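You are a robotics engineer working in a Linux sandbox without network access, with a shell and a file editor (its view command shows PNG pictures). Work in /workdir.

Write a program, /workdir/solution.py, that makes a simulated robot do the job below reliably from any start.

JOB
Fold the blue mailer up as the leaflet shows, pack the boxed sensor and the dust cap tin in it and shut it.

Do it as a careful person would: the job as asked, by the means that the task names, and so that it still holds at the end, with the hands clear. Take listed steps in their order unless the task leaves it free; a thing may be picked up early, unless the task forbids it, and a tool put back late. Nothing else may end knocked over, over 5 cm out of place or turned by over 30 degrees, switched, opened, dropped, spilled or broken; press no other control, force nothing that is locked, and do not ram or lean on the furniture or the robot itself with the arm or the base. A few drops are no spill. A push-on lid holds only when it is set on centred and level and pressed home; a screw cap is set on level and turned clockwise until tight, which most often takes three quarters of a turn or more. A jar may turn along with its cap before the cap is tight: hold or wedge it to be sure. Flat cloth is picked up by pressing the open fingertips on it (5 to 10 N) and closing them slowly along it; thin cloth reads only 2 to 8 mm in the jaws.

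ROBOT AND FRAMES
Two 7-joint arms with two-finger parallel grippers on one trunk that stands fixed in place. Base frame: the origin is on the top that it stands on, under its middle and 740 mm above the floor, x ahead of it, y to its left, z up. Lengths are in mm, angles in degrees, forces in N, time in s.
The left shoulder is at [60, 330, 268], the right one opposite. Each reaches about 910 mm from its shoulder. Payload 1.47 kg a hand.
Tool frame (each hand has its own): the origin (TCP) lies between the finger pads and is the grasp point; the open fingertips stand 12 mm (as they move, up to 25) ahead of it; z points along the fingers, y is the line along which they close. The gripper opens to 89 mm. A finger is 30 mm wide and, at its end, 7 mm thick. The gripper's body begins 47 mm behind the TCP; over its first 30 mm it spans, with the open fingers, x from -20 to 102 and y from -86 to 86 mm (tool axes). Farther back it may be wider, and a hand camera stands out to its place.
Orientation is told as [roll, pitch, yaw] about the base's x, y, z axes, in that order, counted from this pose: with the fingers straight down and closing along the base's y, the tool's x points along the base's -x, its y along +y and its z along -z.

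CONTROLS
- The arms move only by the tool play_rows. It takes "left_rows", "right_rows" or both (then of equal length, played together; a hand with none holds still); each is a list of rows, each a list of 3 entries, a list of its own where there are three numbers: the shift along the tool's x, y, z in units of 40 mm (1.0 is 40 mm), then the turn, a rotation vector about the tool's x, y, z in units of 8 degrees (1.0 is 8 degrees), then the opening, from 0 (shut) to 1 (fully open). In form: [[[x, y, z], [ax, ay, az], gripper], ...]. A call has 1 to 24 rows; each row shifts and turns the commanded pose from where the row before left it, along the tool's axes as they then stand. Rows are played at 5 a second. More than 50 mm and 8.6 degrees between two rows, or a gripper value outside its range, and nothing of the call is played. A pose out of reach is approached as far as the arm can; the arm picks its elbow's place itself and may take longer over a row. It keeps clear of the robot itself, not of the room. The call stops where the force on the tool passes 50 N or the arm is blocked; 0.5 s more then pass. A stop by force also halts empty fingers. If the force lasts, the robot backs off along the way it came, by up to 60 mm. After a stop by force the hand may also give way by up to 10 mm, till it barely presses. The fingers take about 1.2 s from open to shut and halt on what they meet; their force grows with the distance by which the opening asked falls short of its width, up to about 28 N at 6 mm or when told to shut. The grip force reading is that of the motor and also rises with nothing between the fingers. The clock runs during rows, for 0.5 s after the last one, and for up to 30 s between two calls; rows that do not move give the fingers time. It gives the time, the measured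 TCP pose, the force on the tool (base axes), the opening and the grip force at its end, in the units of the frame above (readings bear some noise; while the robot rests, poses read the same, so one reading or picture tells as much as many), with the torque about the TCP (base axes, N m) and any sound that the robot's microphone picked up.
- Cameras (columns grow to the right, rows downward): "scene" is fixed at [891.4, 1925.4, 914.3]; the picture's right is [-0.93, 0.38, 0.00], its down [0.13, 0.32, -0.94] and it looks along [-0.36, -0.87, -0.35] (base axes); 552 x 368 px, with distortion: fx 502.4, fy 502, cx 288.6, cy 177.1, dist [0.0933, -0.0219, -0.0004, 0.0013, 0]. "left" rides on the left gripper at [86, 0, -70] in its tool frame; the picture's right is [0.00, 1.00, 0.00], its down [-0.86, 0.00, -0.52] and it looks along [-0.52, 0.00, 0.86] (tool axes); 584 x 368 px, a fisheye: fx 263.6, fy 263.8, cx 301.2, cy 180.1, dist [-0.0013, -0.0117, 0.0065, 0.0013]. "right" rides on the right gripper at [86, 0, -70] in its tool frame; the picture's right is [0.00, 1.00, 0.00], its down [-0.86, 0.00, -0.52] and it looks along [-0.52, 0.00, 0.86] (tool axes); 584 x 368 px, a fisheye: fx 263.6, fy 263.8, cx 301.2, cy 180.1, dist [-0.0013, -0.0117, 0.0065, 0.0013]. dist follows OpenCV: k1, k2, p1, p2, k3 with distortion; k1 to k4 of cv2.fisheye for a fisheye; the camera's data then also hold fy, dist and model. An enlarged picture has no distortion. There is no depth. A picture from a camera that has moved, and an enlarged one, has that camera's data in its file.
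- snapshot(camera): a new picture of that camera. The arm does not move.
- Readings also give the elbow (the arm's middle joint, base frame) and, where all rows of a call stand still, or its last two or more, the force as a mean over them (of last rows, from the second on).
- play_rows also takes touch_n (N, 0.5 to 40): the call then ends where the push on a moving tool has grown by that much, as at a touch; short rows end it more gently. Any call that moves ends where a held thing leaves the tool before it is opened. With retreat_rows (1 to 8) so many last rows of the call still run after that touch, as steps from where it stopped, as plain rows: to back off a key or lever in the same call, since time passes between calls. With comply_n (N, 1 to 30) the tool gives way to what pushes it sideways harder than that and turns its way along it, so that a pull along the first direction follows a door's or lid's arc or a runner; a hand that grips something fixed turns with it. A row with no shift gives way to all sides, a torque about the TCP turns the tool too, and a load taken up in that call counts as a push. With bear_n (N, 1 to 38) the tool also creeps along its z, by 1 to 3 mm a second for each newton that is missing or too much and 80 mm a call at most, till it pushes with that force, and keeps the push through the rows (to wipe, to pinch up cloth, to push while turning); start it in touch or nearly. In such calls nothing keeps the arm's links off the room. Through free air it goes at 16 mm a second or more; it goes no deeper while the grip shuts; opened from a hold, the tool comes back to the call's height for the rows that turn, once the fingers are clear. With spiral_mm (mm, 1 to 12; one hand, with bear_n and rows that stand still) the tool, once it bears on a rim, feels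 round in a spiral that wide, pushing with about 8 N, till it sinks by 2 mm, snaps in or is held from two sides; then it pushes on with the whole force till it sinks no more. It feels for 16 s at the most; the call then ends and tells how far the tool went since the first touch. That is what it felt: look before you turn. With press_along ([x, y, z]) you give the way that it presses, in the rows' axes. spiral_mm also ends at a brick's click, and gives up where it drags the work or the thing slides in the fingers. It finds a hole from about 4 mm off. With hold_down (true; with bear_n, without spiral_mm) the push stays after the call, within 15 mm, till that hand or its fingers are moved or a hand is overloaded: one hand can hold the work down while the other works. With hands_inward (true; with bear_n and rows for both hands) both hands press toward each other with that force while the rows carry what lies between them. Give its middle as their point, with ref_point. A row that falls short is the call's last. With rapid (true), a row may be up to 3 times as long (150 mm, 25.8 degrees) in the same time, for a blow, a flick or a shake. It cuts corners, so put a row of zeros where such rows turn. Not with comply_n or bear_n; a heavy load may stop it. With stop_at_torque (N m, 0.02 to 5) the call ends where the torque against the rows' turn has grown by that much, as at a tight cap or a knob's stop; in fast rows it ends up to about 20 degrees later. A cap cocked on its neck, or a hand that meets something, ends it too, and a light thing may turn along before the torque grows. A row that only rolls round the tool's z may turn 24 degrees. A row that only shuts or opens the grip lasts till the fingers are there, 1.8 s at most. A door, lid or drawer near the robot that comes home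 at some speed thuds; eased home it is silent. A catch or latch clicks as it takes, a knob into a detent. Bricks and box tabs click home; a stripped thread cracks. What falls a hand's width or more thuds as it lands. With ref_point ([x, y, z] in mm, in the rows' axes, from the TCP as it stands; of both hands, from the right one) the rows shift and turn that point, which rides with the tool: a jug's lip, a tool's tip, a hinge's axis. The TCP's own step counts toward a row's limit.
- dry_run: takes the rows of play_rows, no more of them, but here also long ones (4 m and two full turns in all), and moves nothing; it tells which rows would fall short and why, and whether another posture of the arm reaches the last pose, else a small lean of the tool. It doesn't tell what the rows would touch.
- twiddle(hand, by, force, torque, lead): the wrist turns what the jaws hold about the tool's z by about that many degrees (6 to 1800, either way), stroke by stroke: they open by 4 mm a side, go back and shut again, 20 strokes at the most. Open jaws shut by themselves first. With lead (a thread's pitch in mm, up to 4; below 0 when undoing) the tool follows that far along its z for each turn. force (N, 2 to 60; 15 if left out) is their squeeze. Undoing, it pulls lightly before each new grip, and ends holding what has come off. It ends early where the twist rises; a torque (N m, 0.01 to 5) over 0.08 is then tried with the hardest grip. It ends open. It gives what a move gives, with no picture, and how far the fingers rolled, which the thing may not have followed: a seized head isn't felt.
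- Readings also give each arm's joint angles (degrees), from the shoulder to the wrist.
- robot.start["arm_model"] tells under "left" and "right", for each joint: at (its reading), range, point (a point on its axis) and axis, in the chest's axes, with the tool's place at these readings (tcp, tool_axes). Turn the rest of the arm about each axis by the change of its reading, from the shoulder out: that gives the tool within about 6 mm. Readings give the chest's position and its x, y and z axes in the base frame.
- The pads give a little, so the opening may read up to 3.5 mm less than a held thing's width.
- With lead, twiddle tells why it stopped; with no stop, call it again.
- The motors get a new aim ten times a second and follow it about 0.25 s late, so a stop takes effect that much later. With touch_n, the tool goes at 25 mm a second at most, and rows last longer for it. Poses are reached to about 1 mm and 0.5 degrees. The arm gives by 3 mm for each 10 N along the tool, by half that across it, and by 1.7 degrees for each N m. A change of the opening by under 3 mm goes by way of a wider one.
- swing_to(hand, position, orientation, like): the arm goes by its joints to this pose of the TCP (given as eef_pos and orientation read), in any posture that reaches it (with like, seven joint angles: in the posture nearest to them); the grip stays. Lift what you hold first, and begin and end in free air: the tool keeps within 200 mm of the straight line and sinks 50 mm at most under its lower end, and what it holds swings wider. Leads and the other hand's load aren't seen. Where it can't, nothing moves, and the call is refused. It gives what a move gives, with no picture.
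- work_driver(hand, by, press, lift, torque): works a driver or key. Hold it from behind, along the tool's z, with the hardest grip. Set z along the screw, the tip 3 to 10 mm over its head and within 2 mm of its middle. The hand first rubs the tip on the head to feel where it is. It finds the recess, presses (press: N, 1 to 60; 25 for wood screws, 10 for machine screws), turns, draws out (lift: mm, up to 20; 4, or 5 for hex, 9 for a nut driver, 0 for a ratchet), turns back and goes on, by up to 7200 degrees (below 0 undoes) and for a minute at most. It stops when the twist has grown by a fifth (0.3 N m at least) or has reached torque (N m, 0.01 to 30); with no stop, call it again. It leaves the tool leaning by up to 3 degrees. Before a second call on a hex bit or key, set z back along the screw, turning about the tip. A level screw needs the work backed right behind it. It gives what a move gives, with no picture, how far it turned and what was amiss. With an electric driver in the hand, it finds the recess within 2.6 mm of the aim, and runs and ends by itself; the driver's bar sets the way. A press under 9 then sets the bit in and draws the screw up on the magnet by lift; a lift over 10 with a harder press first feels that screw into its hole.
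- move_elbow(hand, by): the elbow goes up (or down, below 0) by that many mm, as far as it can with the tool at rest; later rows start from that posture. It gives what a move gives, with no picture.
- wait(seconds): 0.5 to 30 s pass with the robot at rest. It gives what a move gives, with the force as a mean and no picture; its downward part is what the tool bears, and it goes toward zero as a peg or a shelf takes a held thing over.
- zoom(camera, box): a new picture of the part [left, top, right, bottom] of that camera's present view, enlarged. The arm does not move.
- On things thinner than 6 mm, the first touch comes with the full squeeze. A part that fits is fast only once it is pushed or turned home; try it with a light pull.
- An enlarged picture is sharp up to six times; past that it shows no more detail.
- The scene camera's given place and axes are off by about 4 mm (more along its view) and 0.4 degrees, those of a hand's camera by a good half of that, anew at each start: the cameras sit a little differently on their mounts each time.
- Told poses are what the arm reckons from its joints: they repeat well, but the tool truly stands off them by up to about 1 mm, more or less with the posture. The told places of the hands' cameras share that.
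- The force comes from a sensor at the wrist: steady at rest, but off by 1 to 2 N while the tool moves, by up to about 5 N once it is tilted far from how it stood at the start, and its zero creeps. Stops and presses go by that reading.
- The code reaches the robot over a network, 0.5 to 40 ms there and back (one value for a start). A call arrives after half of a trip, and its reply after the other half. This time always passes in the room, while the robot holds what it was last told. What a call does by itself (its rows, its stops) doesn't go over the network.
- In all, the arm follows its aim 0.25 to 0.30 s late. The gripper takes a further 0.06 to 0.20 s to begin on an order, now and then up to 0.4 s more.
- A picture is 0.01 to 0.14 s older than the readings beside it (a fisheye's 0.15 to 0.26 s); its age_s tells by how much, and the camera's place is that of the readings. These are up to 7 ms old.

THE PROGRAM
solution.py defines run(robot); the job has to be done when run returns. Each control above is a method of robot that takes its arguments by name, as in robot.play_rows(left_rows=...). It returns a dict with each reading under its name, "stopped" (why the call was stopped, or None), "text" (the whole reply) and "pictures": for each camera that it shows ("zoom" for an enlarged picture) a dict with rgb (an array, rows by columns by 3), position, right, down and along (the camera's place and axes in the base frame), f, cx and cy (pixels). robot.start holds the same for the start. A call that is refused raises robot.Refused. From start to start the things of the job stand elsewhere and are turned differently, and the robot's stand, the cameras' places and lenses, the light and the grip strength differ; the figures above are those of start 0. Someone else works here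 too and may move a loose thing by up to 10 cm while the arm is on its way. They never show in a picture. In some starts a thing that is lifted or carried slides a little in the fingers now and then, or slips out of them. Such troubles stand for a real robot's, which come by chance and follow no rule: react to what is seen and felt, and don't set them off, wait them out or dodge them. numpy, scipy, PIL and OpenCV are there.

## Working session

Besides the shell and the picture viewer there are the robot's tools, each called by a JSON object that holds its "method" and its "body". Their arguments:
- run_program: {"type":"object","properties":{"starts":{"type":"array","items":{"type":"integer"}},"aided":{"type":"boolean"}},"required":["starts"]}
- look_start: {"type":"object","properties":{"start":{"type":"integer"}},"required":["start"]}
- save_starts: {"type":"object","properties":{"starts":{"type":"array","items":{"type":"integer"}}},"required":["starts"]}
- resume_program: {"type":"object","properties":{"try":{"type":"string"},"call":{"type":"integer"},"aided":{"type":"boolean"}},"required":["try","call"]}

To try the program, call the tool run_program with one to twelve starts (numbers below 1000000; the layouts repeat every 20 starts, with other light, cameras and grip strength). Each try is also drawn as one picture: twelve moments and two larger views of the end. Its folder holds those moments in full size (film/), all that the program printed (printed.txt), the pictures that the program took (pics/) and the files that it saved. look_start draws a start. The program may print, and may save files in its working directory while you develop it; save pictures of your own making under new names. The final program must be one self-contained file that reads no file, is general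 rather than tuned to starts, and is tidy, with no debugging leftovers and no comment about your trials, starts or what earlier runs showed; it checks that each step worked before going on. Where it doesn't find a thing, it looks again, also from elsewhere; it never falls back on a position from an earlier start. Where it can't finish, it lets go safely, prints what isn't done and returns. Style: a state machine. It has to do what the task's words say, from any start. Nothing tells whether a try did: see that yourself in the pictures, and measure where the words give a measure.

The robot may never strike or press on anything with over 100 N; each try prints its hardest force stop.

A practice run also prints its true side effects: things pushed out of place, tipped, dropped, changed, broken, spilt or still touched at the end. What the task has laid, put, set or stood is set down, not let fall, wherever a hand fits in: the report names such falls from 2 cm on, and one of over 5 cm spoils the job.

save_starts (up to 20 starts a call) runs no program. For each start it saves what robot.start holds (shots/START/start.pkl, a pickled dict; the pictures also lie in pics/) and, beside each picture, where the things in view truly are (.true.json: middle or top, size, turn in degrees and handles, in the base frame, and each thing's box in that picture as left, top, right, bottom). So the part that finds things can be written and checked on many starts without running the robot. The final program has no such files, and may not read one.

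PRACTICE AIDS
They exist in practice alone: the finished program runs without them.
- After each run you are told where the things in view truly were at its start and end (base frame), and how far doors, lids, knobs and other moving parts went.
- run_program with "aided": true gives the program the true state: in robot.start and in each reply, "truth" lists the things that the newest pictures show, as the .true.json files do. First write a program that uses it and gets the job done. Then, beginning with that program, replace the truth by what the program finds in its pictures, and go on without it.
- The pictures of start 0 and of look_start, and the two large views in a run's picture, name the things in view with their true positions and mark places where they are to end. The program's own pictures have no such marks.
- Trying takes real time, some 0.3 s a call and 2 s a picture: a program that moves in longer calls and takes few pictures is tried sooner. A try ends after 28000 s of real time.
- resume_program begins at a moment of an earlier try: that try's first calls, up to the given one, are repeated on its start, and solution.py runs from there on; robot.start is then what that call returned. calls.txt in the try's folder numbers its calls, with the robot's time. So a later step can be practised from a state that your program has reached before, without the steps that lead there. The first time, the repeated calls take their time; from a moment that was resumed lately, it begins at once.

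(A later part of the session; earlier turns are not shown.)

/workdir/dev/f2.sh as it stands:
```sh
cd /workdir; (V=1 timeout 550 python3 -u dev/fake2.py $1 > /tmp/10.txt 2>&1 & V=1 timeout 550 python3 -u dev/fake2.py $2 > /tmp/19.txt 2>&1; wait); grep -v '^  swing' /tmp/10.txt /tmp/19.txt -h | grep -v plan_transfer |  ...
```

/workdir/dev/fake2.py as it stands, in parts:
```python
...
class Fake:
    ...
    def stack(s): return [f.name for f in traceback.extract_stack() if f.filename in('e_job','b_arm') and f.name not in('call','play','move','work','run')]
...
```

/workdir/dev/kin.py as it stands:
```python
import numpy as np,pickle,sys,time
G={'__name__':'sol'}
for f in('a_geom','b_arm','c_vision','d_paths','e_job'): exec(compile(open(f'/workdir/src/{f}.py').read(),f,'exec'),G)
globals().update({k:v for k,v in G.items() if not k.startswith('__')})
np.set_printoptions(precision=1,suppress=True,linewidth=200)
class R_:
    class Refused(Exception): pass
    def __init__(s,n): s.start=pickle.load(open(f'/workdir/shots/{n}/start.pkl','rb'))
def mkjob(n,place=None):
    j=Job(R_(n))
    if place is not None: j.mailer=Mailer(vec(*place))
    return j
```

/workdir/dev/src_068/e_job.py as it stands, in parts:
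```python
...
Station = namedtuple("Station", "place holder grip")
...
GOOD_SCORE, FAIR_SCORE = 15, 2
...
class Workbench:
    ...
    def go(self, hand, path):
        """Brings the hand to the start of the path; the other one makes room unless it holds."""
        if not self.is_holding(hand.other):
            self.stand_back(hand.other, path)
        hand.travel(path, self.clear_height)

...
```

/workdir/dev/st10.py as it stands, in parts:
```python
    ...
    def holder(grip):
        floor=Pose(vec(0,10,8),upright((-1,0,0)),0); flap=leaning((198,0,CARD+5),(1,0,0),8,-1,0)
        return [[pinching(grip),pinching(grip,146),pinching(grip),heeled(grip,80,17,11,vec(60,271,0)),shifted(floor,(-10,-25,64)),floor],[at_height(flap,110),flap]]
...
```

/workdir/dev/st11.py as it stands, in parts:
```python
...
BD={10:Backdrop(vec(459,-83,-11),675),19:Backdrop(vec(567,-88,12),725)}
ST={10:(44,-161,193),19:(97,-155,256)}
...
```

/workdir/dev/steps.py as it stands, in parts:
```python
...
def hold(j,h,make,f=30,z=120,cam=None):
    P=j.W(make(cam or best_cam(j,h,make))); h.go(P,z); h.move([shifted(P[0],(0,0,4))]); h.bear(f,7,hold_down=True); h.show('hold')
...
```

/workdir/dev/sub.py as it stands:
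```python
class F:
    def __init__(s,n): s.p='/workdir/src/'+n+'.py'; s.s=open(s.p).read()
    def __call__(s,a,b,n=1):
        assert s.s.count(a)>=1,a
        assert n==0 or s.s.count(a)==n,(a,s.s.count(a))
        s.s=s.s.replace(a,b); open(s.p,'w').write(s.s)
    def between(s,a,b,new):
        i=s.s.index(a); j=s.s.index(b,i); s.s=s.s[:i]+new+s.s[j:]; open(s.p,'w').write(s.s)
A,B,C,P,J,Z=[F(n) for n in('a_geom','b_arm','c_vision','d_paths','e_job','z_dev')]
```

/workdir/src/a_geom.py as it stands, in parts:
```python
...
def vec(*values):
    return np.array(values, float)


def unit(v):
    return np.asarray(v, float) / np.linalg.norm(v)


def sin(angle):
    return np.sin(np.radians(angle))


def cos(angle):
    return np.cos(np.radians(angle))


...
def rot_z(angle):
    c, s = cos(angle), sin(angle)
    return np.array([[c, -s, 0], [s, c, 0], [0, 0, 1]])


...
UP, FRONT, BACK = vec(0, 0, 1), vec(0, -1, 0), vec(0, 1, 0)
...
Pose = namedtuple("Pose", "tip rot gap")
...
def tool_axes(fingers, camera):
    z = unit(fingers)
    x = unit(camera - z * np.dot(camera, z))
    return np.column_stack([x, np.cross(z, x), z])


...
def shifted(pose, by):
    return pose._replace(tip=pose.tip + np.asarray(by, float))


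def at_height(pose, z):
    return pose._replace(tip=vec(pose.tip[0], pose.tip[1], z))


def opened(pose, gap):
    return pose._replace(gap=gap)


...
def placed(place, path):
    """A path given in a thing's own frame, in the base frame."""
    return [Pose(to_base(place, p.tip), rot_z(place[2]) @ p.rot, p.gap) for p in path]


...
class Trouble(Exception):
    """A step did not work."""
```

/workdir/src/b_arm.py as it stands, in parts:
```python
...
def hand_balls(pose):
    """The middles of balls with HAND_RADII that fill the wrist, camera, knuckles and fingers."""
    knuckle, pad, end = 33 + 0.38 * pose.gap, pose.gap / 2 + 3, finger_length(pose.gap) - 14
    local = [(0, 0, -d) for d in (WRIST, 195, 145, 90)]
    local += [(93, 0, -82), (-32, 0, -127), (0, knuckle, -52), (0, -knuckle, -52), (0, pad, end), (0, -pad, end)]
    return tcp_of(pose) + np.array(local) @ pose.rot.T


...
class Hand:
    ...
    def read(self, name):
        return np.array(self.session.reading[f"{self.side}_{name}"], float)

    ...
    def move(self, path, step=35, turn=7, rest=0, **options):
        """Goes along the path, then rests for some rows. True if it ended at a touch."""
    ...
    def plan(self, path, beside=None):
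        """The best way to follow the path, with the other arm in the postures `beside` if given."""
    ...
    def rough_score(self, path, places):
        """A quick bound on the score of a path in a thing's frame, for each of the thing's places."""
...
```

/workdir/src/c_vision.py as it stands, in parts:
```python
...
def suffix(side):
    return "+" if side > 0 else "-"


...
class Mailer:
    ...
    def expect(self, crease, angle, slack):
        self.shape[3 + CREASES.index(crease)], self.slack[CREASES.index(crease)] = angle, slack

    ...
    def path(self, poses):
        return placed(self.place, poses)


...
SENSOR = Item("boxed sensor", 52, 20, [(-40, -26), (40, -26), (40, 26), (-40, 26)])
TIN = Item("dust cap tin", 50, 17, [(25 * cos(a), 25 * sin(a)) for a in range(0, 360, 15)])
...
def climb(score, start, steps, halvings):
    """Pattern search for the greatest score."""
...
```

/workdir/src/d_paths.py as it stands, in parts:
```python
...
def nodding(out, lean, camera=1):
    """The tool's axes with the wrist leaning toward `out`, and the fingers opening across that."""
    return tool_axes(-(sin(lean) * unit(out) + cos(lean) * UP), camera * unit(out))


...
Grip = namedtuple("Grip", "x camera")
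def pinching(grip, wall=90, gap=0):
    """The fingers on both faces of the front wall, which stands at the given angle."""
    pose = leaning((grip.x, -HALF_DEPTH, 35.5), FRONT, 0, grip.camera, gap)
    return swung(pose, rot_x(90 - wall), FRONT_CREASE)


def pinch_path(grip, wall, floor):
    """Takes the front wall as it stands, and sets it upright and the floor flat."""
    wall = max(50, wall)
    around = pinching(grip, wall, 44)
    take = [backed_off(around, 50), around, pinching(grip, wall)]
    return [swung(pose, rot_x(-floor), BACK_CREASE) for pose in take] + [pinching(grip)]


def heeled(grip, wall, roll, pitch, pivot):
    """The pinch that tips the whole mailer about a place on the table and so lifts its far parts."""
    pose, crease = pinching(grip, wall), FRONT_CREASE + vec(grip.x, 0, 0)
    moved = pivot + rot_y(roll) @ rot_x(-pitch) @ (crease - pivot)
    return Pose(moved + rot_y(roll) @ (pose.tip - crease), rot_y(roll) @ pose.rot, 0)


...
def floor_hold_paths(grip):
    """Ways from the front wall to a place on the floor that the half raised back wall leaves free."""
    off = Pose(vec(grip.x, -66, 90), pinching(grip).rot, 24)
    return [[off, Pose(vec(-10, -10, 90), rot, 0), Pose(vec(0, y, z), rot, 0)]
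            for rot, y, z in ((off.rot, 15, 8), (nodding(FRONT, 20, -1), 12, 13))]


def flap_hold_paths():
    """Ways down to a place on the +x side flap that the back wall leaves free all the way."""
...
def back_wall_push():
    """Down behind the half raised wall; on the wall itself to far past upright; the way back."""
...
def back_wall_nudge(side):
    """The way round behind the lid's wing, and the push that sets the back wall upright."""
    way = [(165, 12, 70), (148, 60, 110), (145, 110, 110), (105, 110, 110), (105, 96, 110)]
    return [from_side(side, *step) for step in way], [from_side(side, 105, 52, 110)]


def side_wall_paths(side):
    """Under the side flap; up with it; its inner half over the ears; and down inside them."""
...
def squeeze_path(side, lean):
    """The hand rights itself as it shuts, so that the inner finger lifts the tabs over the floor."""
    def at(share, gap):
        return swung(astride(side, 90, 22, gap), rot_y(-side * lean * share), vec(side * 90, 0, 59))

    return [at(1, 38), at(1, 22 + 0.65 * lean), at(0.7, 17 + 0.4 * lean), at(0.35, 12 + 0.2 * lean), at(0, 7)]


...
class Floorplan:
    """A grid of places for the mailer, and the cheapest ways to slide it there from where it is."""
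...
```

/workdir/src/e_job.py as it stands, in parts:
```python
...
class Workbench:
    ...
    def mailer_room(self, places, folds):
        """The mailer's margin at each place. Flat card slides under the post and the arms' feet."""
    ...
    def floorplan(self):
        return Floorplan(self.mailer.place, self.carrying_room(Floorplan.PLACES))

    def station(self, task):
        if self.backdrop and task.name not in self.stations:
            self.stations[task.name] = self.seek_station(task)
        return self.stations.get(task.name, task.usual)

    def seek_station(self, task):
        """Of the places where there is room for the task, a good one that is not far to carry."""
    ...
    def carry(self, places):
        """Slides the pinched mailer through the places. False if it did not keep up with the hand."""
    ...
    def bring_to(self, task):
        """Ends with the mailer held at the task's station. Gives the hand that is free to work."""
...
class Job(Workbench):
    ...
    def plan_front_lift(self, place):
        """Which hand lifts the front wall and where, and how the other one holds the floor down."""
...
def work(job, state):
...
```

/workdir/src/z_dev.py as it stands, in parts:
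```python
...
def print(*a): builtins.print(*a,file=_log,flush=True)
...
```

```bash
cd /workdir; cat > /tmp/e8.py <<'E'
exec(open('/workdir/dev/sub.py').read())
P.between('def flap_hold_paths():','def back_wall_push():','''def flap_hold_paths():
    """Ways down to a place on the +x side flap that the back wall leaves free all the way."""
    def down(x, azimuth, lean, camera):
        rot = tool_axes(-(sin(lean) * rot_z(azimuth)[:, 0] + cos(lean) * UP), rot_z(camera)[:, 0])
        return [Pose(vec(x, 0, z), rot, 0) for z in (60, 5 + 16 * sin(lean))]

    return [down(187, 60, 15, -120)] + [down(195, -90, lean, camera) for lean in (0, 15, 28) for camera in (-90, 90)]


''')
J('''Task = namedtuple("Task", "name usual holds folds work after")''','''Task = namedtuple("Task", "name usual holds folds work after bend", defaults=[90])''')
J('''# The free hand must manage one path of each list in `work`, the holder one of each in `after`.
''','''# The free hand must manage one path of each list in `work`, the holder one of each in `after`,
# and the holder must be able to turn the front wall to the angle `bend`.
''')
J('''def side_task(side):''','''def set_task(usual):
    holds = [(side, Grip(x, camera)) for side, x, camera in product(SIDES, (-40, 40), (-1, 1))]
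    return Task("set", usual, holds, [{"front": 90}], [], [], 146)


def side_task(side):''')
J('''SIDE_TASKS = {''','''SET_TASK = set_task(BACK_WALL_TASK.usual)
SIDE_TASKS = {''')
J('''        return list(product([holder.other], task.work)) + list(product([holder], [[[pinching(grip)]]] + task.after))
''','''        pinch = [pinching(grip, angle) for angle in range(90, task.bend + 1, 28)]
        return list(product([holder.other], task.work)) + list(product([holder], [[pinch]] + task.after))
''')
J('''        self.bring_to(BACK_WALL_TASK)
        grip = self.hold.grip''','''        self.bring_to(SET_TASK)
        grip = self.hold.grip''')
J('''            paths = [placed(station.place, [at_height(path[0], 180)] + path) for path in paths]
            score = min(score, max(hand.plan(path).score for path in paths))
''','''            score = min(score, max(hand.plan_from(placed(station.place, path), 200).score for path in paths))
''')
J('''            plan = lifter.plan([at_height(path[0], 130)] + path)
''','''            plan = lifter.plan_from(path, self.clear_height)
''')
J('''[at_height(press, 130), shifted(press, UP * 4)])''','''[at_height(press, 50), shifted(press, UP * 4)])''')
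J('''best = max(best, (hand.plan(path).score, hand, path), key=first)''','''best = max(best, (hand.plan_from(path, self.clear_height).score, hand, path), key=first)''')
J('''best = max(best, (hand.plan(path).score, (hand, grip, places, last)), key=first)''','''best = max(best, (hand.plan_from(path, self.clear_height).score, (hand, grip, places, last)), key=first)''')
B('''    def follow(self, path, q, beside):''','''    def plan_from(self, path, height):
        return self.plan([self.above(path[0], height)] + path)

    def above(self, pose, height):
        """The pose raised to the height, and drawn in toward the shoulder if it would be out of reach."""
        pose = at_height(pose, max(height, pose.tip[2]))
        *out, rise = hand_balls(pose)[0] - self.arm.shoulder
        excess = np.linalg.norm(out) - np.sqrt(max(0, (ARM_SPAN - 30) ** 2 - rise ** 2))
        return shifted(pose, -unit([*out, 0]) * np.clip(excess, 0, 70))

    def follow(self, path, q, beside):''')
B('''        above = opened(at_height(path[0], max(height, path[0].tip[2])), self.gap)
''','''        above = opened(self.above(path[0], height), self.gap)
''')
B('''            self.move([at_height(self.pose, height)], step=48)
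''','''            self.move([self.above(self.pose, height)], step=48)
''')
E
python3 /tmp/e8.py; bash dev/f2.sh 10 19
```

```text
#### start 10
== find the things t 54 cpu 0.8 [  44. -161. -167.]
== make room t 143 cpu 19.1 [  44. -161. -167.]
    seek_station ('front wall', Station(place=([140.,  40., 150.]), holder='right', grip=Grip(x=0, camera=1)), 22)
    drag (([  35.1, -167.1, -180.9]), ([  35.3, -167. , -177.4]))
    drag (([  26.8, -176.4, -193.9]), ([  27. , -176.2, -189.7]))
    drag (([  25.3, -185. , -207.7]), ([  25.4, -184.8, -203.2]))
    drag (([  31.3, -191. , -222. ]), ([  31.1, -190.8, -217.3]))
    drag (([  47.9, -192.3, -239.1]), ([  47.5, -192.3, -232.3]))
    drag (([  63.1, -183.6, -250.8]), ([  62.7, -183.8, -246.2]))
== raise the front wall t 415 cpu 24.9 [  62.7 -183.8 -246.2]
    seek_station ('set', Station(place=([160., -80.,  45.]), holder='right', grip=Grip(x=40, camera=-1)), 21)
    carry ('right', (45, 1), 6, ([ 160.,  -80., -315.]))
   at ['set_front:703', 'bring_to:435', 'next_leg:420']
Could not set the front wall: neither hand can carry the mailer from where it is.
   at ['set_front:703', 'bring_to:435', 'next_leg:420']
Could not set the front wall: neither hand can carry the mailer from where it is.
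Not done: set the front wall, raise the back wall, fold the left ears, lock the left wall, fold the right ears, lock the right wall, pack the sensor, pack the tin, fold the right wing, fold the tuck f
t 444 calls 375 swings 18 warns 0 cpu 55
#### start 19
== find the things t 51 cpu 0.6 [  97. -155. -104.]
== make room t 93 cpu 0.8 [  97. -155. -104.]
    seek_station ('front wall', Station(place=([260., 140.,  45.]), holder='left', grip=Grip(x=0, camera=1)), 20)
    drag (([131.1, -80. , -91.7]), ([130.3, -81.9, -94.8]))
    drag (([140. ,   0. , -78.3]), ([139.8,  -2. , -82.4]))
    drag (([140. ,  39.8, -64.2]), ([140. ,  38.7, -68.7]))
    drag (([142.2,  79.9, -44.3]), ([142.2,  78.8, -53.7]))
    drag (([160.2, 117.6, -29.3]), ([159.8, 116.7, -38.7]))
    drag (([175.5, 133. , -14.3]), ([175.1, 132.6, -23.7]))
    drag (([188.3, 139.2,   0.7]), ([188. , 139. ,  -8.7]))
    drag (([203.1, 139.9,  15.7]), ([202.7, 139.9,   6.3]))
    drag (([240.3, 140. ,  30.7]), ([239.4, 140. ,  21.3]))
    drag (([260., 140.,  45.]), ([259.5, 140. ,  36.3]))
== raise the front wall t 515 cpu 68.0 [259.5 140.   36.3]
    seek_station ('set', Station(place=([280., 180.,  15.]), holder='left', grip=Grip(x=40, camera=1)), 22)
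    carry ('left', (-45, -1), 2, ([280., 180.,  15.]))
   at ['set_front:703', 'bring_to:435', 'next_leg:420']
Could not set the front wall: neither hand can carry the mailer from where it is.
   at ['set_front:703', 'bring_to:435', 'next_leg:420']
Could not set the front wall: neither hand can carry the mailer from where it is.
Not done: set the front wall, raise the back wall, fold the left ears, lock the left wall, fold the right ears, lock the right wall, pack the sensor, pack the tin, fold the right wing, fold the tuck f
t 540 calls 495 swings 6 warns 0 cpu 79
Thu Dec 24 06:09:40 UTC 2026
```

```bash
cd /workdir; cat > /tmp/e9.py <<'E'
exec(open('/workdir/dev/sub.py').read())
J('''        pinch = [pinching(grip, angle) for angle in range(90, task.bend + 1, 28)]
''','''        pinch = pinch_path(grip, self.mailer["front"], 0) + [pinching(grip, task.bend)]
''')
E
python3 /tmp/e9.py; bash dev/f2.sh 10 19 | grep -v drag
```

```text
#### start 10
== find the things t 54 cpu 0.7 [  44. -161. -167.]
== make room t 143 cpu 18.8 [  44. -161. -167.]
    seek_station ('front wall', Station(place=([  60., -120.,  105.]), holder='right', grip=Grip(x=0, camera=1)), 18)
== raise the front wall t 426 cpu 33.7 [  59.6 -121.8 -247.3]
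    seek_station ('set', Station(place=([160.,  80., 135.]), holder='left', grip=Grip(x=-40, camera=-1)), 22)
    carry ('left', (45, -1), 8, ([ 120. ,   40. , -253.3]))
    carry ('left', (-40, -1), 3, ([ 160.,   80., -225.]))
== set the front wall t 475 cpu 11.4 [ 160.   80. -225.]
   at ['raise_back:726', 'bring_to:428', 'station:313', 'f:76', 'seek_station:334']
Could not raise the back wall: there is no room for this step.
   at ['raise_back:726', 'bring_to:428', 'station:313', 'f:76', 'seek_station:334']
Could not raise the back wall: there is no room for this step.
Not done: raise the back wall, fold the left ears, lock the left wall, fold the right ears, lock the right wall, pack the sensor, pack the tin, fold the right wing, fold the tuck flap, fold the left w
t 481 calls 398 swings 19 warns 0 cpu 73
#### start 19
== find the things t 51 cpu 0.6 [  97. -155. -104.]
== make room t 93 cpu 0.7 [  97. -155. -104.]
    seek_station ('front wall', Station(place=([200.,  60.,  30.]), holder='left', grip=Grip(x=0, camera=1)), 25)
== raise the front wall t 491 cpu 71.5 [199.8  61.4  21.3]
    seek_station ('set', Station(place=([200.,  40.,  60.]), holder='right', grip=Grip(x=-40, camera=1)), 22)
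    carry ('right', (-40, 1), 3, ([200.,  40.,  60.]))
== set the front wall t 531 cpu 5.3 [200.  40.  60.]
    seek_station ('back wall', Station(place=([340., 340., 330.]), holder='right', grip=Grip(x=45, camera=-1)), 14)
    carry ('right', (45, 1), 15, ([340., 340., -30.]))
    carry ('right', (45, -1), 1, ([340., 340., -30.]))
== raise the back wall t 645 cpu 9.6 [340. 340. -30.]
    seek_station ('side -1', Station(place=([360., 340., 285.]), holder='right', grip=Grip(x=55, camera=1)), 21)
    carry ('right', (55, 1), 3, ([360., 340., -75.]))
== fold the left ears t 693 cpu 7.1 [360. 340. -75.]
  WARN call 581 t 716 left {'ik': -1, 'arms': -3} ['lock_side', 'seat_tabs']
  WARN call 582 t 717 left {'arms': -1} ['lock_side', 'seat_tabs']
== lock the left wall t 731 cpu 0.2 [360. 340. -75.]
    seek_station ('side 1', Station(place=([380., 300., 240.]), holder='left', grip=Grip(x=-55, camera=-1)), 23)
    carry ('left', (-55, -1), 3, ([ 380.,  300., -120.]))
== fold the right ears t 784 cpu 7.4 [ 380.  300. -120.]
== lock the right wall t 814 cpu 0.1 [ 380.  300. -120.]
    seek_station ('pack', Station(place=([380., 240., 300.]), holder='right', grip=Grip(x=-55, camera=-1)), 20)
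    carry ('right', (45, -1), 4, ([380., 240., -60.]))
    carry ('right', (-55, -1), 1, ([380., 240., -60.]))
== pack the sensor t 893 cpu 9.0 [380. 240. -60.]
  WARN call 748 t 926 right {'ik': -1} ['pack_tin', 'look_inside', 'approach']
== pack the tin t 927 cpu 1.8 [380. 240. -60.]
    seek_station ('lid 1', Station(place=([360., 280., 225.]), holder='left', grip=Grip(x=0, camera=-1)), 21)
  WARN call 755 t 928 right {'ik': -1} ['pinch', 'go', 'stand_back', 'travel']
   at ['fold_wing:930', 'bring_to:436', 'pinch:359', 'go:117', 'stand_back:112', 'travel:297', 'detour:325']
Could not fold the right wing: the right hand has no way round the leaflet.
   at ['fold_wing:930', 'bring_to:436', 'pinch:359', 'go:117', 'stand_back:112', 'travel:297', 'detour:325']
Could not fold the right wing: the right hand has no way round the leaflet.
Not done: fold the right wing, fold the tuck flap, fold the left wing, check the flaps, shut the lid.
t 929 calls 759 swings 14 warns 4 cpu 121
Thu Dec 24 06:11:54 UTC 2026
```

```bash
cd /workdir; cat > dev/st12.py <<'E'
exec(open('/workdir/dev/st11.py').read().split("if __name__")[0])
for n in map(int,sys.argv[1:]):
    j=mkjob(n,ST[n]); j.items={SENSOR.name:vec(270,-370,0),TIN.name:vec(280,-450,0)}
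    for h in j.hands: h.backdrop=BD[n]
    j.mailer.expect('front',85,0); T=BACK_WALL_TASK
    PL=np.stack(np.meshgrid(np.arange(160.,421,10),np.arange(160.,421,10),np.arange(280.,375,5),indexing='ij'),-1).reshape(-1,3)
    room=j.mailer_room(PL,T.folds); print(n,(room>5).sum()); PL=PL[room>5]; room=room[room>5]
    lever=j.left; h=j.right; w=T.work[0][0]; r=lever.rough_score(w,PL)
    D=[[pinch_path(Grip(x,-1),85,0)] for x in(45,)]+T.after
    R=[np.array([h.rough_score(p,PL) for p in paths]) for paths in D]
    b=np.min([r,room]+[x.max(0) for x in R],0); out=[]
    for i in np.argsort(-b)[:60]:
        p=PL[i]; a=lever.plan_from(placed(p,w),200).score
        S=[[round(min(R[k][m][i],h.plan_from(placed(p,q),200).score)) for m,q in enumerate(paths)] for k,paths in enumerate(D)]
        out.append((min(round(a),round(b[i]),*map(max,S)),p.tolist(),'room',round(room[i]),'lever',round(a),S))
    for o in sorted(out,reverse=True)[:14]: print('   ',o)
E
(python3 dev/st12.py 10 > /tmp/10.txt 2>&1 & python3 dev/st12.py 19 > /tmp/19.txt 2>&1; wait); cat /tmp/10.txt /tmp/19.txt
```

```text
10 430
    (2, [310.0, 380.0, 330.0], 'room', 15, 'lever', 23, [[3], [-99, 2], [-99, -99, -99, -6, -6, -1, 2]])
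    (2, [310.0, 370.0, 330.0], 'room', 15, 'lever', 22, [[6], [-99, 2], [-99, -99, -99, -6, -6, -10, 2]])
    (2, [310.0, 340.0, 325.0], 'room', 11, 'lever', 21, [[6], [-99, 2], [-99, -6, -4, -4, 5, -99, -99]])
    (1, [310.0, 350.0, 325.0], 'room', 11, 'lever', 22, [[6], [-99, 1], [-99, -6, -4, -3, 7, -5, -3]])
    (1, [300.0, 340.0, 330.0], 'room', 11, 'lever', 17, [[3], [-99, 1], [-99, -6, -6, -10, 4, -99, -5]])
    (0, [310.0, 360.0, 330.0], 'room', 15, 'lever', 21, [[7], [-99, 3], [-99, -99, -99, -6, -6, -99, 0]])
    (0, [310.0, 360.0, 325.0], 'room', 11, 'lever', 23, [[6], [-99, 0], [-99, -6, -6, -1, 7, -4, 5]])
    (0, [300.0, 380.0, 335.0], 'room', 20, 'lever', 20, [[2], [-99, 0], [-99, -99, -99, -7, -7, 0, 0]])
    (0, [300.0, 370.0, 335.0], 'room', 20, 'lever', 19, [[3], [-99, 1], [-99, -99, -99, -7, -7, -3, 0]])
    (0, [300.0, 360.0, 335.0], 'room', 11, 'lever', 18, [[4], [-99, 2], [-99, -99, -99, -7, -7, -99, 0]])
    (-1, [310.0, 390.0, 330.0], 'room', 15, 'lever', 24, [[-1], [-99, 1], [-99, -99, -99, -6, -6, 2, 2]])
    (-1, [310.0, 390.0, 325.0], 'room', 11, 'lever', 25, [[0], [-99, -1], [-99, -99, -99, 5, 7, 9, 16]])
    (-1, [310.0, 380.0, 325.0], 'room', 11, 'lever', 25, [[4], [-99, -1], [-99, -99, -99, 5, 7, 2, 16]])
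    (-1, [310.0, 370.0, 325.0], 'room', 11, 'lever', 24, [[5], [-99, -1], [-99, -10, -10, 5, 7, -1, 13]])
19 2050
    (15, [330.0, 340.0, 330.0], 'room', 28, 'lever', 24, [[17], [-99, 15], [-99, -12, -12, 7, 22, -3, 1]])
    (14, [340.0, 340.0, 330.0], 'room', 35, 'lever', 24, [[15], [-99, 20], [-99, -99, -99, 4, 14, -7, -6]])
    (13, [340.0, 340.0, 325.0], 'room', 31, 'lever', 24, [[17], [-99, 17], [-99, -7, -7, 3, 13, -3, 1]])
    (13, [340.0, 340.0, 320.0], 'room', 25, 'lever', 25, [[18], [-99, 13], [-99, 2, 2, 10, 13, 5, 6]])
    (13, [330.0, 350.0, 330.0], 'room', 36, 'lever', 24, [[13], [-99, 14], [-99, -99, -99, 15, 19, 6, 8]])
    (13, [330.0, 330.0, 330.0], 'room', 21, 'lever', 24, [[19], [-99, 17], [-99, -8, -8, -1, 13, -99, -4]])
    (13, [320.0, 350.0, 335.0], 'room', 13, 'lever', 23, [[13], [-99, 13], [-99, -99, -99, 13, 13, 13, 13]])
    (12, [350.0, 350.0, 320.0], 'room', 15, 'lever', 25, [[12], [-99, 17], [-99, -5, -5, 10, 15, 5, 8]])
    (12, [340.0, 350.0, 325.0], 'room', 31, 'lever', 24, [[12], [-99, 16], [-99, -11, -11, 10, 22, 4, 7]])
    (12, [340.0, 350.0, 320.0], 'room', 25, 'lever', 25, [[14], [-99, 12], [-99, -2, -2, 13, 21, 11, 14]])
    (12, [330.0, 340.0, 335.0], 'room', 12, 'lever', 24, [[16], [-99, 19], [-99, -99, -99, 12, 13, -1, -1]])
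    (12, [330.0, 340.0, 325.0], 'room', 41, 'lever', 24, [[16], [-99, 12], [-99, -4, -4, 10, 18, 5, 9]])
    (12, [320.0, 330.0, 330.0], 'room', 14, 'lever', 23, [[14], [-5, 12], [-99, -5, -5, 5, 18, -3, 4]])
    (11, [340.0, 350.0, 330.0], 'room', 35, 'lever', 24, [[11], [-99, 19], [-99, -99, -99, 12, 14, 1, 2]])
```

```bash
cd /workdir; cat > dev/st12.py <<'E'
exec(open('/workdir/dev/st11.py').read().split("if __name__")[0])
def mir(path,m): return path if m>0 else [Pose(p.tip*vec(-1,1,1),np.diag([-1,1,1.])@p.rot@np.diag([1,-1,1.]),p.gap) for p in path]
def down(x,y,azimuth,lean,camera,top=60):
    rot = tool_axes(-(sin(lean) * rot_z(azimuth)[:, 0] + cos(lean) * UP), rot_z(camera)[:, 0])
    return [Pose(vec(x, y, z), rot, 0) for z in (top, 5 + 16 * sin(lean))]
n=10; m=int(sys.argv[1])
j=mkjob(n,ST[n]); j.items={SENSOR.name:vec(270,-370,0),TIN.name:vec(280,-450,0)}
for h in j.hands: h.backdrop=BD[n]
j.mailer.expect('front',85,0); T=BACK_WALL_TASK
PL=np.stack(np.meshgrid(np.arange(220.,461,10),np.arange(160.,421,10),np.arange(-50.,75,5),indexing='ij'),-1).reshape(-1,3)
room=j.mailer_room(PL,[{'front':90,'outer'+suffix(-m):20,'back':a} for a in(10,45,90,145)]); print(n,(room>3).sum()); PL=PL[room>3]; room=room[room>3]
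lever=j.left; h=j.right; w=mir(T.work[0][0],m); r=lever.rough_score(w,PL)
D=[[[pinching(Grip(x,-1)),heeled(Grip(x,-1),80,17,11,vec(60,271,0))] for x in(-40,0,45)],
   [down(0,15,0,0,180,90)]+[down(0,12,az,20,c,90) for az,c in((-90,90),(-60,120),(-120,60),(-30,150),(-150,30))],
   [down(187,0,60,15,-120)]+[down(195,0,az,l,c) for az,l in((0,0),(-90,15),(-90,28),(-50,25)) for c in(-90,90)]]
D=[[mir(p,m) for p in paths] for paths in D]
R=[np.array([h.rough_score(p,PL) for p in paths]) for paths in D]
b=np.min([r,room]+[x.max(0) for x in R],0); out=[]
for i in np.argsort(-b)[:60]:
    p=PL[i]; a=lever.plan_from(placed(p,w),200).score
    S=[[round(min(R[k][u][i],h.plan_from(placed(p,q),130).score)) for u,q in enumerate(paths)] for k,paths in enumerate(D)]
    out.append((min(round(a),round(b[i]),*map(max,S)),p.tolist(),'room',round(room[i]),'lever',round(a),S))
for o in sorted(out,reverse=True)[:12]: print('   ',o)
E
(python3 dev/st12.py 1 > /tmp/10.txt 2>&1 & python3 dev/st12.py -1 > /tmp/19.txt 2>&1; wait); cat /tmp/10.txt /tmp/19.txt
```

```text
10 770
    (7, [310.0, 370.0, -35.0], 'room', 11, 'lever', 24, [[-99, -99, 7], [-99, 4, 15, -99, 2, -99], [-99, -10, -10, 5, 7, -1, 13, -99, -99]])
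    (7, [310.0, 360.0, -35.0], 'room', 11, 'lever', 23, [[-99, -99, 9], [-99, 4, 20, -99, 6, -99], [-99, -6, -6, 0, 7, -4, 5, -99, -99]])
    (7, [310.0, 350.0, -35.0], 'room', 11, 'lever', 22, [[-99, -9, 10], [-99, 5, 24, -99, 11, -99], [-99, -6, -4, -3, 7, -5, -3, -99, -99]])
    (6, [300.0, 350.0, -35.0], 'room', 21, 'lever', 20, [[-99, -99, 6], [-99, 0, 23, -99, 13, -99], [-99, 1, -3, 5, 17, 0, 0, -99, -99]])
    (6, [300.0, 350.0, -40.0], 'room', 15, 'lever', 23, [[-99, -99, 6], [-99, -3, 21, -99, 16, -99], [-99, 10, -3, 6, 8, -6, -5, -99, -99]])
    (6, [300.0, 340.0, -40.0], 'room', 15, 'lever', 22, [[-99, -99, 6], [-99, -2, 22, -99, 21, -99], [-99, 8, -3, -3, -2, -99, -99, -99, -99]])
    (6, [300.0, 330.0, -40.0], 'room', 15, 'lever', 20, [[-99, -99, 6], [-11, 0, 23, -99, 25, -99], [-99, 7, -3, -99, -99, -99, -99, -99, -99]])
    (5, [300.0, 360.0, -30.0], 'room', 25, 'lever', 19, [[-99, -99, 5], [-99, 3, 20, -99, 5, -99], [-99, -11, -11, 0, 4, -10, 7, -99, -99]])
    (5, [300.0, 360.0, -35.0], 'room', 21, 'lever', 22, [[-99, -99, 5], [-99, -1, 21, -99, 8, -99], [-99, -3, -3, 8, 17, 4, 10, -99, -99]])
    (5, [300.0, 360.0, -40.0], 'room', 15, 'lever', 24, [[-99, -99, 5], [-99, -4, 20, -99, 11, -99], [-99, 6, -3, 16, 18, 2, 3, -99, -99]])
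    (4, [300.0, 350.0, -30.0], 'room', 20, 'lever', 18, [[-99, -99, 6], [-99, 4, 25, -99, 10, -99], [-99, -7, -7, -6, 4, -99, 2, -99, -99]])
    (4, [300.0, 340.0, -30.0], 'room', 11, 'lever', 17, [[-99, -99, 7], [-99, 5, 25, -99, 14, -99], [-99, -6, -6, -10, 4, -99, -5, -99, -99]])
10 2079
    (13, [330.0, 340.0, 40.0], 'room', 15, 'lever', 18, [[-99, 0, 21], [-99, 4, 23, -99, 21, -99], [-99, -99, -99, 0, -99, 13, -99, 4, -99]])
    (12, [340.0, 350.0, 45.0], 'room', 14, 'lever', 17, [[-99, -9, 12], [-99, -6, 14, -99, 24, -99], [-99, -7, -99, 9, -99, 21, -4, 13, -99]])
    (10, [330.0, 360.0, 45.0], 'room', 14, 'lever', 17, [[-99, -11, 10], [-99, -8, 12, -99, 21, -99], [-99, -99, -99, 2, -99, 15, -99, 6, -99]])
    (9, [330.0, 350.0, 40.0], 'room', 16, 'lever', 20, [[-99, -4, 16], [-99, -1, 18, -99, 20, -99], [-99, -99, -99, -3, -99, 9, -99, 0, -99]])
    (9, [330.0, 330.0, 40.0], 'room', 9, 'lever', 15, [[-99, 5, 25], [-99, 8, 25, -99, 23, -99], [-99, -99, -99, 4, -99, 16, -9, 8, -99]])
    (8, [340.0, 360.0, 45.0], 'room', 15, 'lever', 20, [[-99, -99, 8], [-99, -11, 10, -99, 19, -99], [-99, -10, -99, 6, -99, 18, -7, 9, -99]])
    (8, [330.0, 350.0, 45.0], 'room', 8, 'lever', 14, [[-99, -7, 15], [-99, -4, 16, -99, 24, -99], [-99, -99, -99, 5, -99, 18, -8, 10, -99]])
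    (8, [330.0, 330.0, 35.0], 'room', 8, 'lever', 16, [[-11, 7, 25], [-99, 11, 25, -12, 19, -99], [-99, -99, -99, -5, -99, 8, -99, -1, -99]])
    (8, [330.0, 320.0, 35.0], 'room', 8, 'lever', 16, [[-6, 11, 25], [-9, 16, 25, -8, 21, -99], [-99, -99, -99, -1, -99, 11, -99, 3, -99]])
    (8, [330.0, 310.0, 35.0], 'room', 8, 'lever', 15, [[-2, 16, 25], [-4, 20, 25, -3, 22, -99], [-99, -99, -99, 3, -99, 15, -99, 7, -99]])
    (8, [320.0, 340.0, 40.0], 'room', 8, 'lever', 15, [[-99, 2, 23], [-99, 6, 25, -99, 16, -99], [-99, -99, -99, -3, -99, 9, -99, 1, -99]])
    (8, [320.0, 320.0, 35.0], 'room', 10, 'lever', 15, [[-4, 13, 25], [-7, 18, 25, -5, 16, -99], [-99, -99, -99, -4, -99, 8, -99, 0, -99]])
```

```bash
cd /workdir; cat > /tmp/e10.py <<'E'
exec(open('/workdir/dev/sub.py').read())
P.between('def floor_hold_paths(grip):','def flap_hold_paths():','''def floor_hold_paths(grip):
    """Ways from the front wall to a place on the floor that the half raised back wall leaves free."""
    off = Pose(vec(grip.x, -66, 90), pinching(grip).rot, 24)
    holds = [(off.rot, 15, 8)] + [(nodding(rot_z(azimuth)[:, 0], 20, -1), 12, 13) for azimuth in (-60, -90)]
    return [[off, Pose(vec(-10, -10, 90), rot, 0), Pose(vec(0, y, z), rot, 0)] for rot, y, z in holds]


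''')
J('Grip(45, -1)','Grip(55, -1)')
B('left = score > 0','left = score > -10')
B('(span - 190) / 2, (ARM_SPAN - span) / 2]','(span - 190) / 2, (ARM_SPAN - span) / 3]')
J.between('    def seek_station(self, task):','    # ---- holding the mailer by its front wall','''    def seek_station(self, task):
        """Of the places where there is room for the task, a good one that is not far to carry."""
        places, tolls = Floorplan.PLACES, self.floorplan().cost / 250
        room = self.mailer_room(places, task.folds)
        places, tolls, room = places[room > 5], tolls[room > 5], room[room > 5]
        options = []
        for side, grip in task.holds:
            bounds = np.minimum(room, self.rough_score(task, getattr(self, side), grip, places))
            options += [(bound - toll, toll, Station(place, side, grip))
                        for bound, toll, place in zip(bounds, tolls, places) if bound > -10]
        best, station = -np.inf, None
        for promise, toll, option in sorted(options, key=first, reverse=True)[:200]:
            if promise > best + 2:
                best, station = max((best, station), (self.station_score(task, option) - toll, option), key=first)
        if station:
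            place, best = climb(lambda place: min(GOOD_SCORE, self.station_score(task, station._replace(place=place))),
                                station.place, vec(10, 10, 6), 1)
        if best < FAIR_SCORE:
            raise Trouble("there is no room for this step")
        return station._replace(place=place)

    def demands(self, task, holder, grip):
        """Each hand with a list of paths, of which it must manage one."""
        pinch = pinch_path(grip, self.mailer["front"], 0) + [pinching(grip, task.bend)]
        return list(product([holder.other], task.work)) + list(product([holder], [[pinch]] + task.after))

    def rough_score(self, task, holder, grip, places):
        return np.min([np.max([hand.rough_score(path, places) for path in paths], 0)
                       for hand, paths in self.demands(task, holder, grip)], 0)

    def station_score(self, task, station):
        place, holder = station.place, getattr(self, station.holder)
        score = self.mailer_room(place[None], task.folds)[0]
        for hand, paths in self.demands(task, holder, station.grip):
            if score > -10:
                score = min(score, max(min(hand.rough_score(path, place[None])[0],
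                                           hand.plan_from(placed(place, path), 200).score) for path in paths))
        return score

''')
J('''            return self.plan_front_lift(station.place)[0]
''','''            return min(self.mailer_room(station.place[None], task.folds)[0], self.plan_front_lift(station.place)[0])
''')
E
python3 /tmp/e10.py; bash dev/f2.sh 10 19 | grep -v drag
```

```text
#### start 10
== find the things t 54 cpu 0.9 [  44. -161. -167.]
== make room t 143 cpu 21.3 [  44. -161. -167.]
    seek_station ('front wall', Station(place=([280., 280.,   0.]), holder='left', grip=Grip(x=0, camera=1)), 24)
== raise the front wall t 415 cpu 35.2 [  62.7 -183.8 -246.2]
    seek_station ('set', Station(place=([280., 280., 345.]), holder='left', grip=Grip(x=40, camera=1)), 23)
    carry ('left', (45, -1), 12, ([ 100.,   40., -270.]))
    carry ('left', (-45, -1), 9, ([ 220.,  220., -330.]))
    carry ('left', (45, -1), 3, ([ 280.,  280., -375.]))
    carry ('left', (40, 1), 1, ([ 280.,  280., -375.]))
== set the front wall t 505 cpu 19.2 [ 280.  280. -375.]
    seek_station ('back wall', Station(place=([300., 360., 330.]), holder='right', grip=Grip(x=55, camera=-1)), 7)
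    carry ('right', (55, -1), 4, ([ 300.,  360., -390.]))
== raise the back wall t 604 cpu 11.3 [ 300.  360. -390.]
    seek_station ('side -1', Station(place=([310., 220., 270.]), holder='right', grip=Grip(x=55, camera=1)), 16)
    carry ('right', (55, 1), 12, ([ 310.,  220., -450.]))
== fold the left ears t 655 cpu 11.5 [ 310.  220. -450.]
  WARN call 525 t 678 left {'ik': -1, 'arms': -3} ['lock_side', 'seat_tabs']
  WARN call 526 t 679 left {'arms': -1} ['lock_side', 'seat_tabs']
== lock the left wall t 693 cpu 0.2 [ 310.  220. -450.]
    seek_station ('side 1', Station(place=([300., 240.,  90.]), holder='right', grip=Grip(x=-55, camera=-1)), 20)
    carry ('left', (45, -1), 6, ([ 306.7,  233.3, -540. ]))
    carry ('right', (-45, -1), 6, ([ 300.,  240., -630.]))
    carry ('right', (-55, -1), 1, ([ 300.,  240., -630.]))
== fold the right ears t 788 cpu 16.3 [ 300.  240. -630.]
== lock the right wall t 818 cpu 0.2 [ 300.  240. -630.]
    seek_station ('pack', Station(place=([280., 200.,  30.]), holder='right', grip=Grip(x=-55, camera=-1)), 25)
    carry ('right', (-45, 1), 4, ([ 280.,  200., -690.]))
    carry ('right', (-55, -1), 1, ([ 280.,  200., -690.]))
== pack the sensor t 895 cpu 10.9 [ 280.  200. -690.]
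== pack the tin t 922 cpu 0.7 [ 280.  200. -690.]
    seek_station ('lid 1', Station(place=([360., 280., 225.]), holder='left', grip=Grip(x=0, camera=-1)), 21)
    carry ('right', (45, -1), 11, ([ 360.,  280., -855.]))
  WARN call 758 t 952 right {'sh': -1} ['fold_wing', 'bring_to', 'let_go']
  WARN call 762 t 954 right {'sh': -6} ['pinch', 'go', 'stand_back', 'travel']
    carry ('left', (0, -1), 1, ([ 360.,  280., -855.]))
== fold the right wing t 990 cpu 21.1 [ 360.  280. -855.]
    seek_station ('lid -1', Station(place=([335., 400.,  90.]), holder='left', grip=Grip(x=0, camera=1)), 11)
    carry ('left', (0, 1), 18, ([ 335.,  400., -630.]))
   at ['fold_tuck:950', 'go:118', 'travel:297', 'detour:325']
Could not fold the tuck flap: the right hand has no way round the leaflet.
    carry ('left', (0, 1), 1, ([ 335.,  400., -630.]))
   at ['fold_tuck:950', 'go:118', 'travel:297', 'detour:325']
Could not fold the tuck flap: the right hand has no way round the leaflet.
Not done: fold the tuck flap, fold the left wing, check the flaps, shut the lid.
t 1042 calls 831 swings 33 warns 4 cpu 163
#### start 19
== find the things t 51 cpu 0.7 [  97. -155. -104.]
== make room t 93 cpu 0.9 [  97. -155. -104.]
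    seek_station ('front wall', Station(place=([200.,  60.,  30.]), holder='left', grip=Grip(x=0, camera=1)), 25)
== raise the front wall t 491 cpu 60.3 [199.8  61.4  21.3]
    seek_station ('set', Station(place=([180., 100.,  75.]), holder='left', grip=Grip(x=-40, camera=-1)), 24)
    carry ('left', (-40, -1), 4, ([180., 100.,  75.]))
== set the front wall t 526 cpu 6.9 [180. 100.  75.]
    seek_station ('back wall', Station(place=([320., 340., 315.]), holder='right', grip=Grip(x=55, camera=-1)), 15)
    carry ('right', (45, 1), 12, ([320., 340., -45.]))
    carry ('right', (55, -1), 1, ([320., 340., -45.]))
== raise the back wall t 652 cpu 14.6 [320. 340. -45.]
    seek_station ('side -1', Station(place=([340., 240., 270.]), holder='right', grip=Grip(x=55, camera=1)), 20)
    carry ('right', (55, 1), 6, ([340., 240., -90.]))
== fold the left ears t 708 cpu 15.3 [340. 240. -90.]
  WARN call 586 t 731 left {'ik': -1, 'arms': -3} ['lock_side', 'seat_tabs']
  WARN call 587 t 732 left {'arms': -1} ['lock_side', 'seat_tabs']
== lock the left wall t 746 cpu 0.2 [340. 240. -90.]
    seek_station ('side 1', Station(place=([340., 240.,  90.]), holder='right', grip=Grip(x=-55, camera=-1)), 25)
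    carry ('right', (-45, -1), 12, ([ 340.,  240., -270.]))
    carry ('right', (-55, -1), 1, ([ 340.,  240., -270.]))
== fold the right ears t 820 cpu 12.0 [ 340.  240. -270.]
== lock the right wall t 850 cpu 0.2 [ 340.  240. -270.]
    seek_station ('pack', Station(place=([300., 180.,  90.]), holder='right', grip=Grip(x=-55, camera=-1)), 25)
    carry ('right', (-55, -1), 3, ([ 300.,  180., -270.]))
== pack the sensor t 903 cpu 7.3 [ 300.  180. -270.]
== pack the tin t 929 cpu 0.3 [ 300.  180. -270.]
    seek_station ('lid 1', Station(place=([320., 240.,  45.]), holder='right', grip=Grip(x=0, camera=-1)), 22)
    carry ('right', (-45, 1), 3, ([ 320.,  240., -315.]))
    carry ('right', (0, -1), 1, ([ 320.,  240., -315.]))
== fold the right wing t 982 cpu 21.8 [ 320.  240. -315.]
    seek_station ('lid -1', Station(place=([280., 380., 105.]), holder='left', grip=Grip(x=0, camera=1)), 24)
    carry ('left', (0, 1), 8, ([ 280.,  380., -255.]))
b_arm:353: UserWarning: Gimbal lock detected. Setting third angle to zero since it is not possible to uniquely determine all angles.
== fold the tuck flap t 1032 cpu 10.0 [ 280.  380. -255.]
== fold the left wing t 1049 cpu 0.1 [ 280.  380. -255.]
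    seek_station ('shut', Station(place=([160.,  60., 135.]), holder='left', grip=Grip(x=0, camera=1)), 23)
    carry ('left', (45, -1), 5, ([ 257.8,  360. , -321.7]))
    carry ('left', (45, -1), 4, ([ 206.7,  297.8, -301.7]))
    carry ('left', (45, -1), 1, ([ 196.3,  279. , -300.7]))
    carry ('left', (45, -1), 1, ([ 185. ,  259.6, -300.3]))
    carry ('left', (-45, 1), 1, ([ 175.6,  239.8, -300.1]))
    carry ('left', (-45, -1), 10, ([ 160.,   60., -225.]))
    carry ('left', (0, 1), 1, ([ 160.,   60., -225.]))
== check the flaps t 1182 cpu 32.2 [ 160.   60. -225.]
== shut the lid t 1247 cpu 0.7 [ 161.4   61.4 -225. ]
The mailer is folded, packed and shut.
t 1247 calls 1015 swings 25 warns 2 cpu 183
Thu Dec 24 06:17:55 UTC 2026
```

```bash
cd /workdir; cat > /tmp/e11.py <<'E'
exec(open('/workdir/dev/sub.py').read())
B('''    def plan_from(self, path, height):
        return self.plan([self.above(path[0], height)] + path)''','''    def plan_from(self, path, height, beside=None):
        return self.plan([self.above(path[0], height)] + path, beside)''')
J('''        return list(product([holder.other], task.work)) + list(product([holder], [[pinch]] + task.after))''','''        return list(product([holder], [[pinch]] + task.after)) + list(product([holder.other], task.work))''')
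J.between('        score = self.mailer_room(place[None], task.folds)[0]\n        for hand, paths','    # ---- holding the mailer by its front wall','''        score, postures = self.mailer_room(place[None], task.folds)[0], []
        for hand, paths in self.demands(task, holder, station.grip):
            beside = None if hand is holder else np.array(postures)
            plans = [(hand.plan_from(placed(place, path), self.clear_height, beside), hand.rough_score(path, place[None])[0])
                     for path in paths]
            plan, bound = max(plans, key=lambda pair: min(pair[0].score, pair[1]))
            score = min(score, plan.score, bound)
            if score < -10:
                break
            postures.append(plan.postures[-1])
        return score

''')
J('''        places, tolls = Floorplan.PLACES, self.floorplan().cost / 250
''','''        places = Floorplan.PLACES
        tolls = self.floorplan().cost / 150 + np.linalg.norm(places[:, :2] - HANDOVER, axis=1) / 40
''')
J('''*side_wall_paths(side), back_wall_nudge(side)[0]], [])''','''back_wall_nudge(side)[0], *side_wall_paths(side)], [])
    work += squeeze_path(side, 16)''')
J('''        self.go(hand, self.mailer.path(whole + sum(side_wall_paths(side), [])))''','''        self.go(hand, self.mailer.path(whole + sum(side_wall_paths(side), []) + squeeze_path(side, 12)))''')
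E
python3 /tmp/e11.py; bash dev/f2.sh 10 19 | grep -v drag
```

```text
#### start 10
== find the things t 54 cpu 0.8 [  44. -161. -167.]
== make room t 143 cpu 20.0 [  44. -161. -167.]
    seek_station ('front wall', Station(place=([280., 280.,   0.]), holder='left', grip=Grip(x=0, camera=1)), 24)
== raise the front wall t 415 cpu 38.8 [  62.7 -183.8 -246.2]
    seek_station ('set', Station(place=([160.,  80., 135.]), holder='left', grip=Grip(x=-40, camera=-1)), 22)
    carry ('left', (45, -1), 11, ([ 108.9,   20. , -268.3]))
    carry ('left', (-40, -1), 4, ([ 160.,   80., -225.]))
== set the front wall t 466 cpu 10.9 [ 160.   80. -225.]
   at ['raise_back:738', 'bring_to:440', 'station:314', 'f:76', 'seek_station:336']
Could not raise the back wall: there is no room for this step.
   at ['raise_back:738', 'bring_to:440', 'station:314', 'f:76', 'seek_station:336']
Could not raise the back wall: there is no room for this step.
Not done: raise the back wall, fold the left ears, lock the left wall, fold the right ears, lock the right wall, pack the sensor, pack the tin, fold the right wing, fold the tuck flap, fold the left w
t 473 calls 390 swings 18 warns 0 cpu 89
#### start 19
== find the things t 51 cpu 0.7 [  97. -155. -104.]
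== make room t 93 cpu 0.8 [  97. -155. -104.]
    seek_station ('front wall', Station(place=([240., 100.,  30.]), holder='left', grip=Grip(x=0, camera=1)), 23)
== raise the front wall t 477 cpu 36.3 [239.1 100.5  21.3]
    seek_station ('set', Station(place=([240.,  40., 135.]), holder='left', grip=Grip(x=40, camera=-1)), 24)
    carry ('left', (40, -1), 8, ([240.,  40., 135.]))
  WARN call 449 t 501 left {'room': -11} ['set_front', 'move_hold']
== set the front wall t 514 cpu 7.9 [240.  40. 135.]
   at ['raise_back:738', 'bring_to:440', 'station:314', 'f:76', 'seek_station:336']
Could not raise the back wall: there is no room for this step.
   at ['raise_back:738', 'bring_to:440', 'station:314', 'f:76', 'seek_station:336']
Could not raise the back wall: there is no room for this step.
Not done: raise the back wall, fold the left ears, lock the left wall, fold the right ears, lock the right wall, pack the sensor, pack the tin, fold the right wing, fold the tuck flap, fold the left w
t 520 calls 456 swings 5 warns 1 cpu 132
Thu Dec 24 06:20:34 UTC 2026
```

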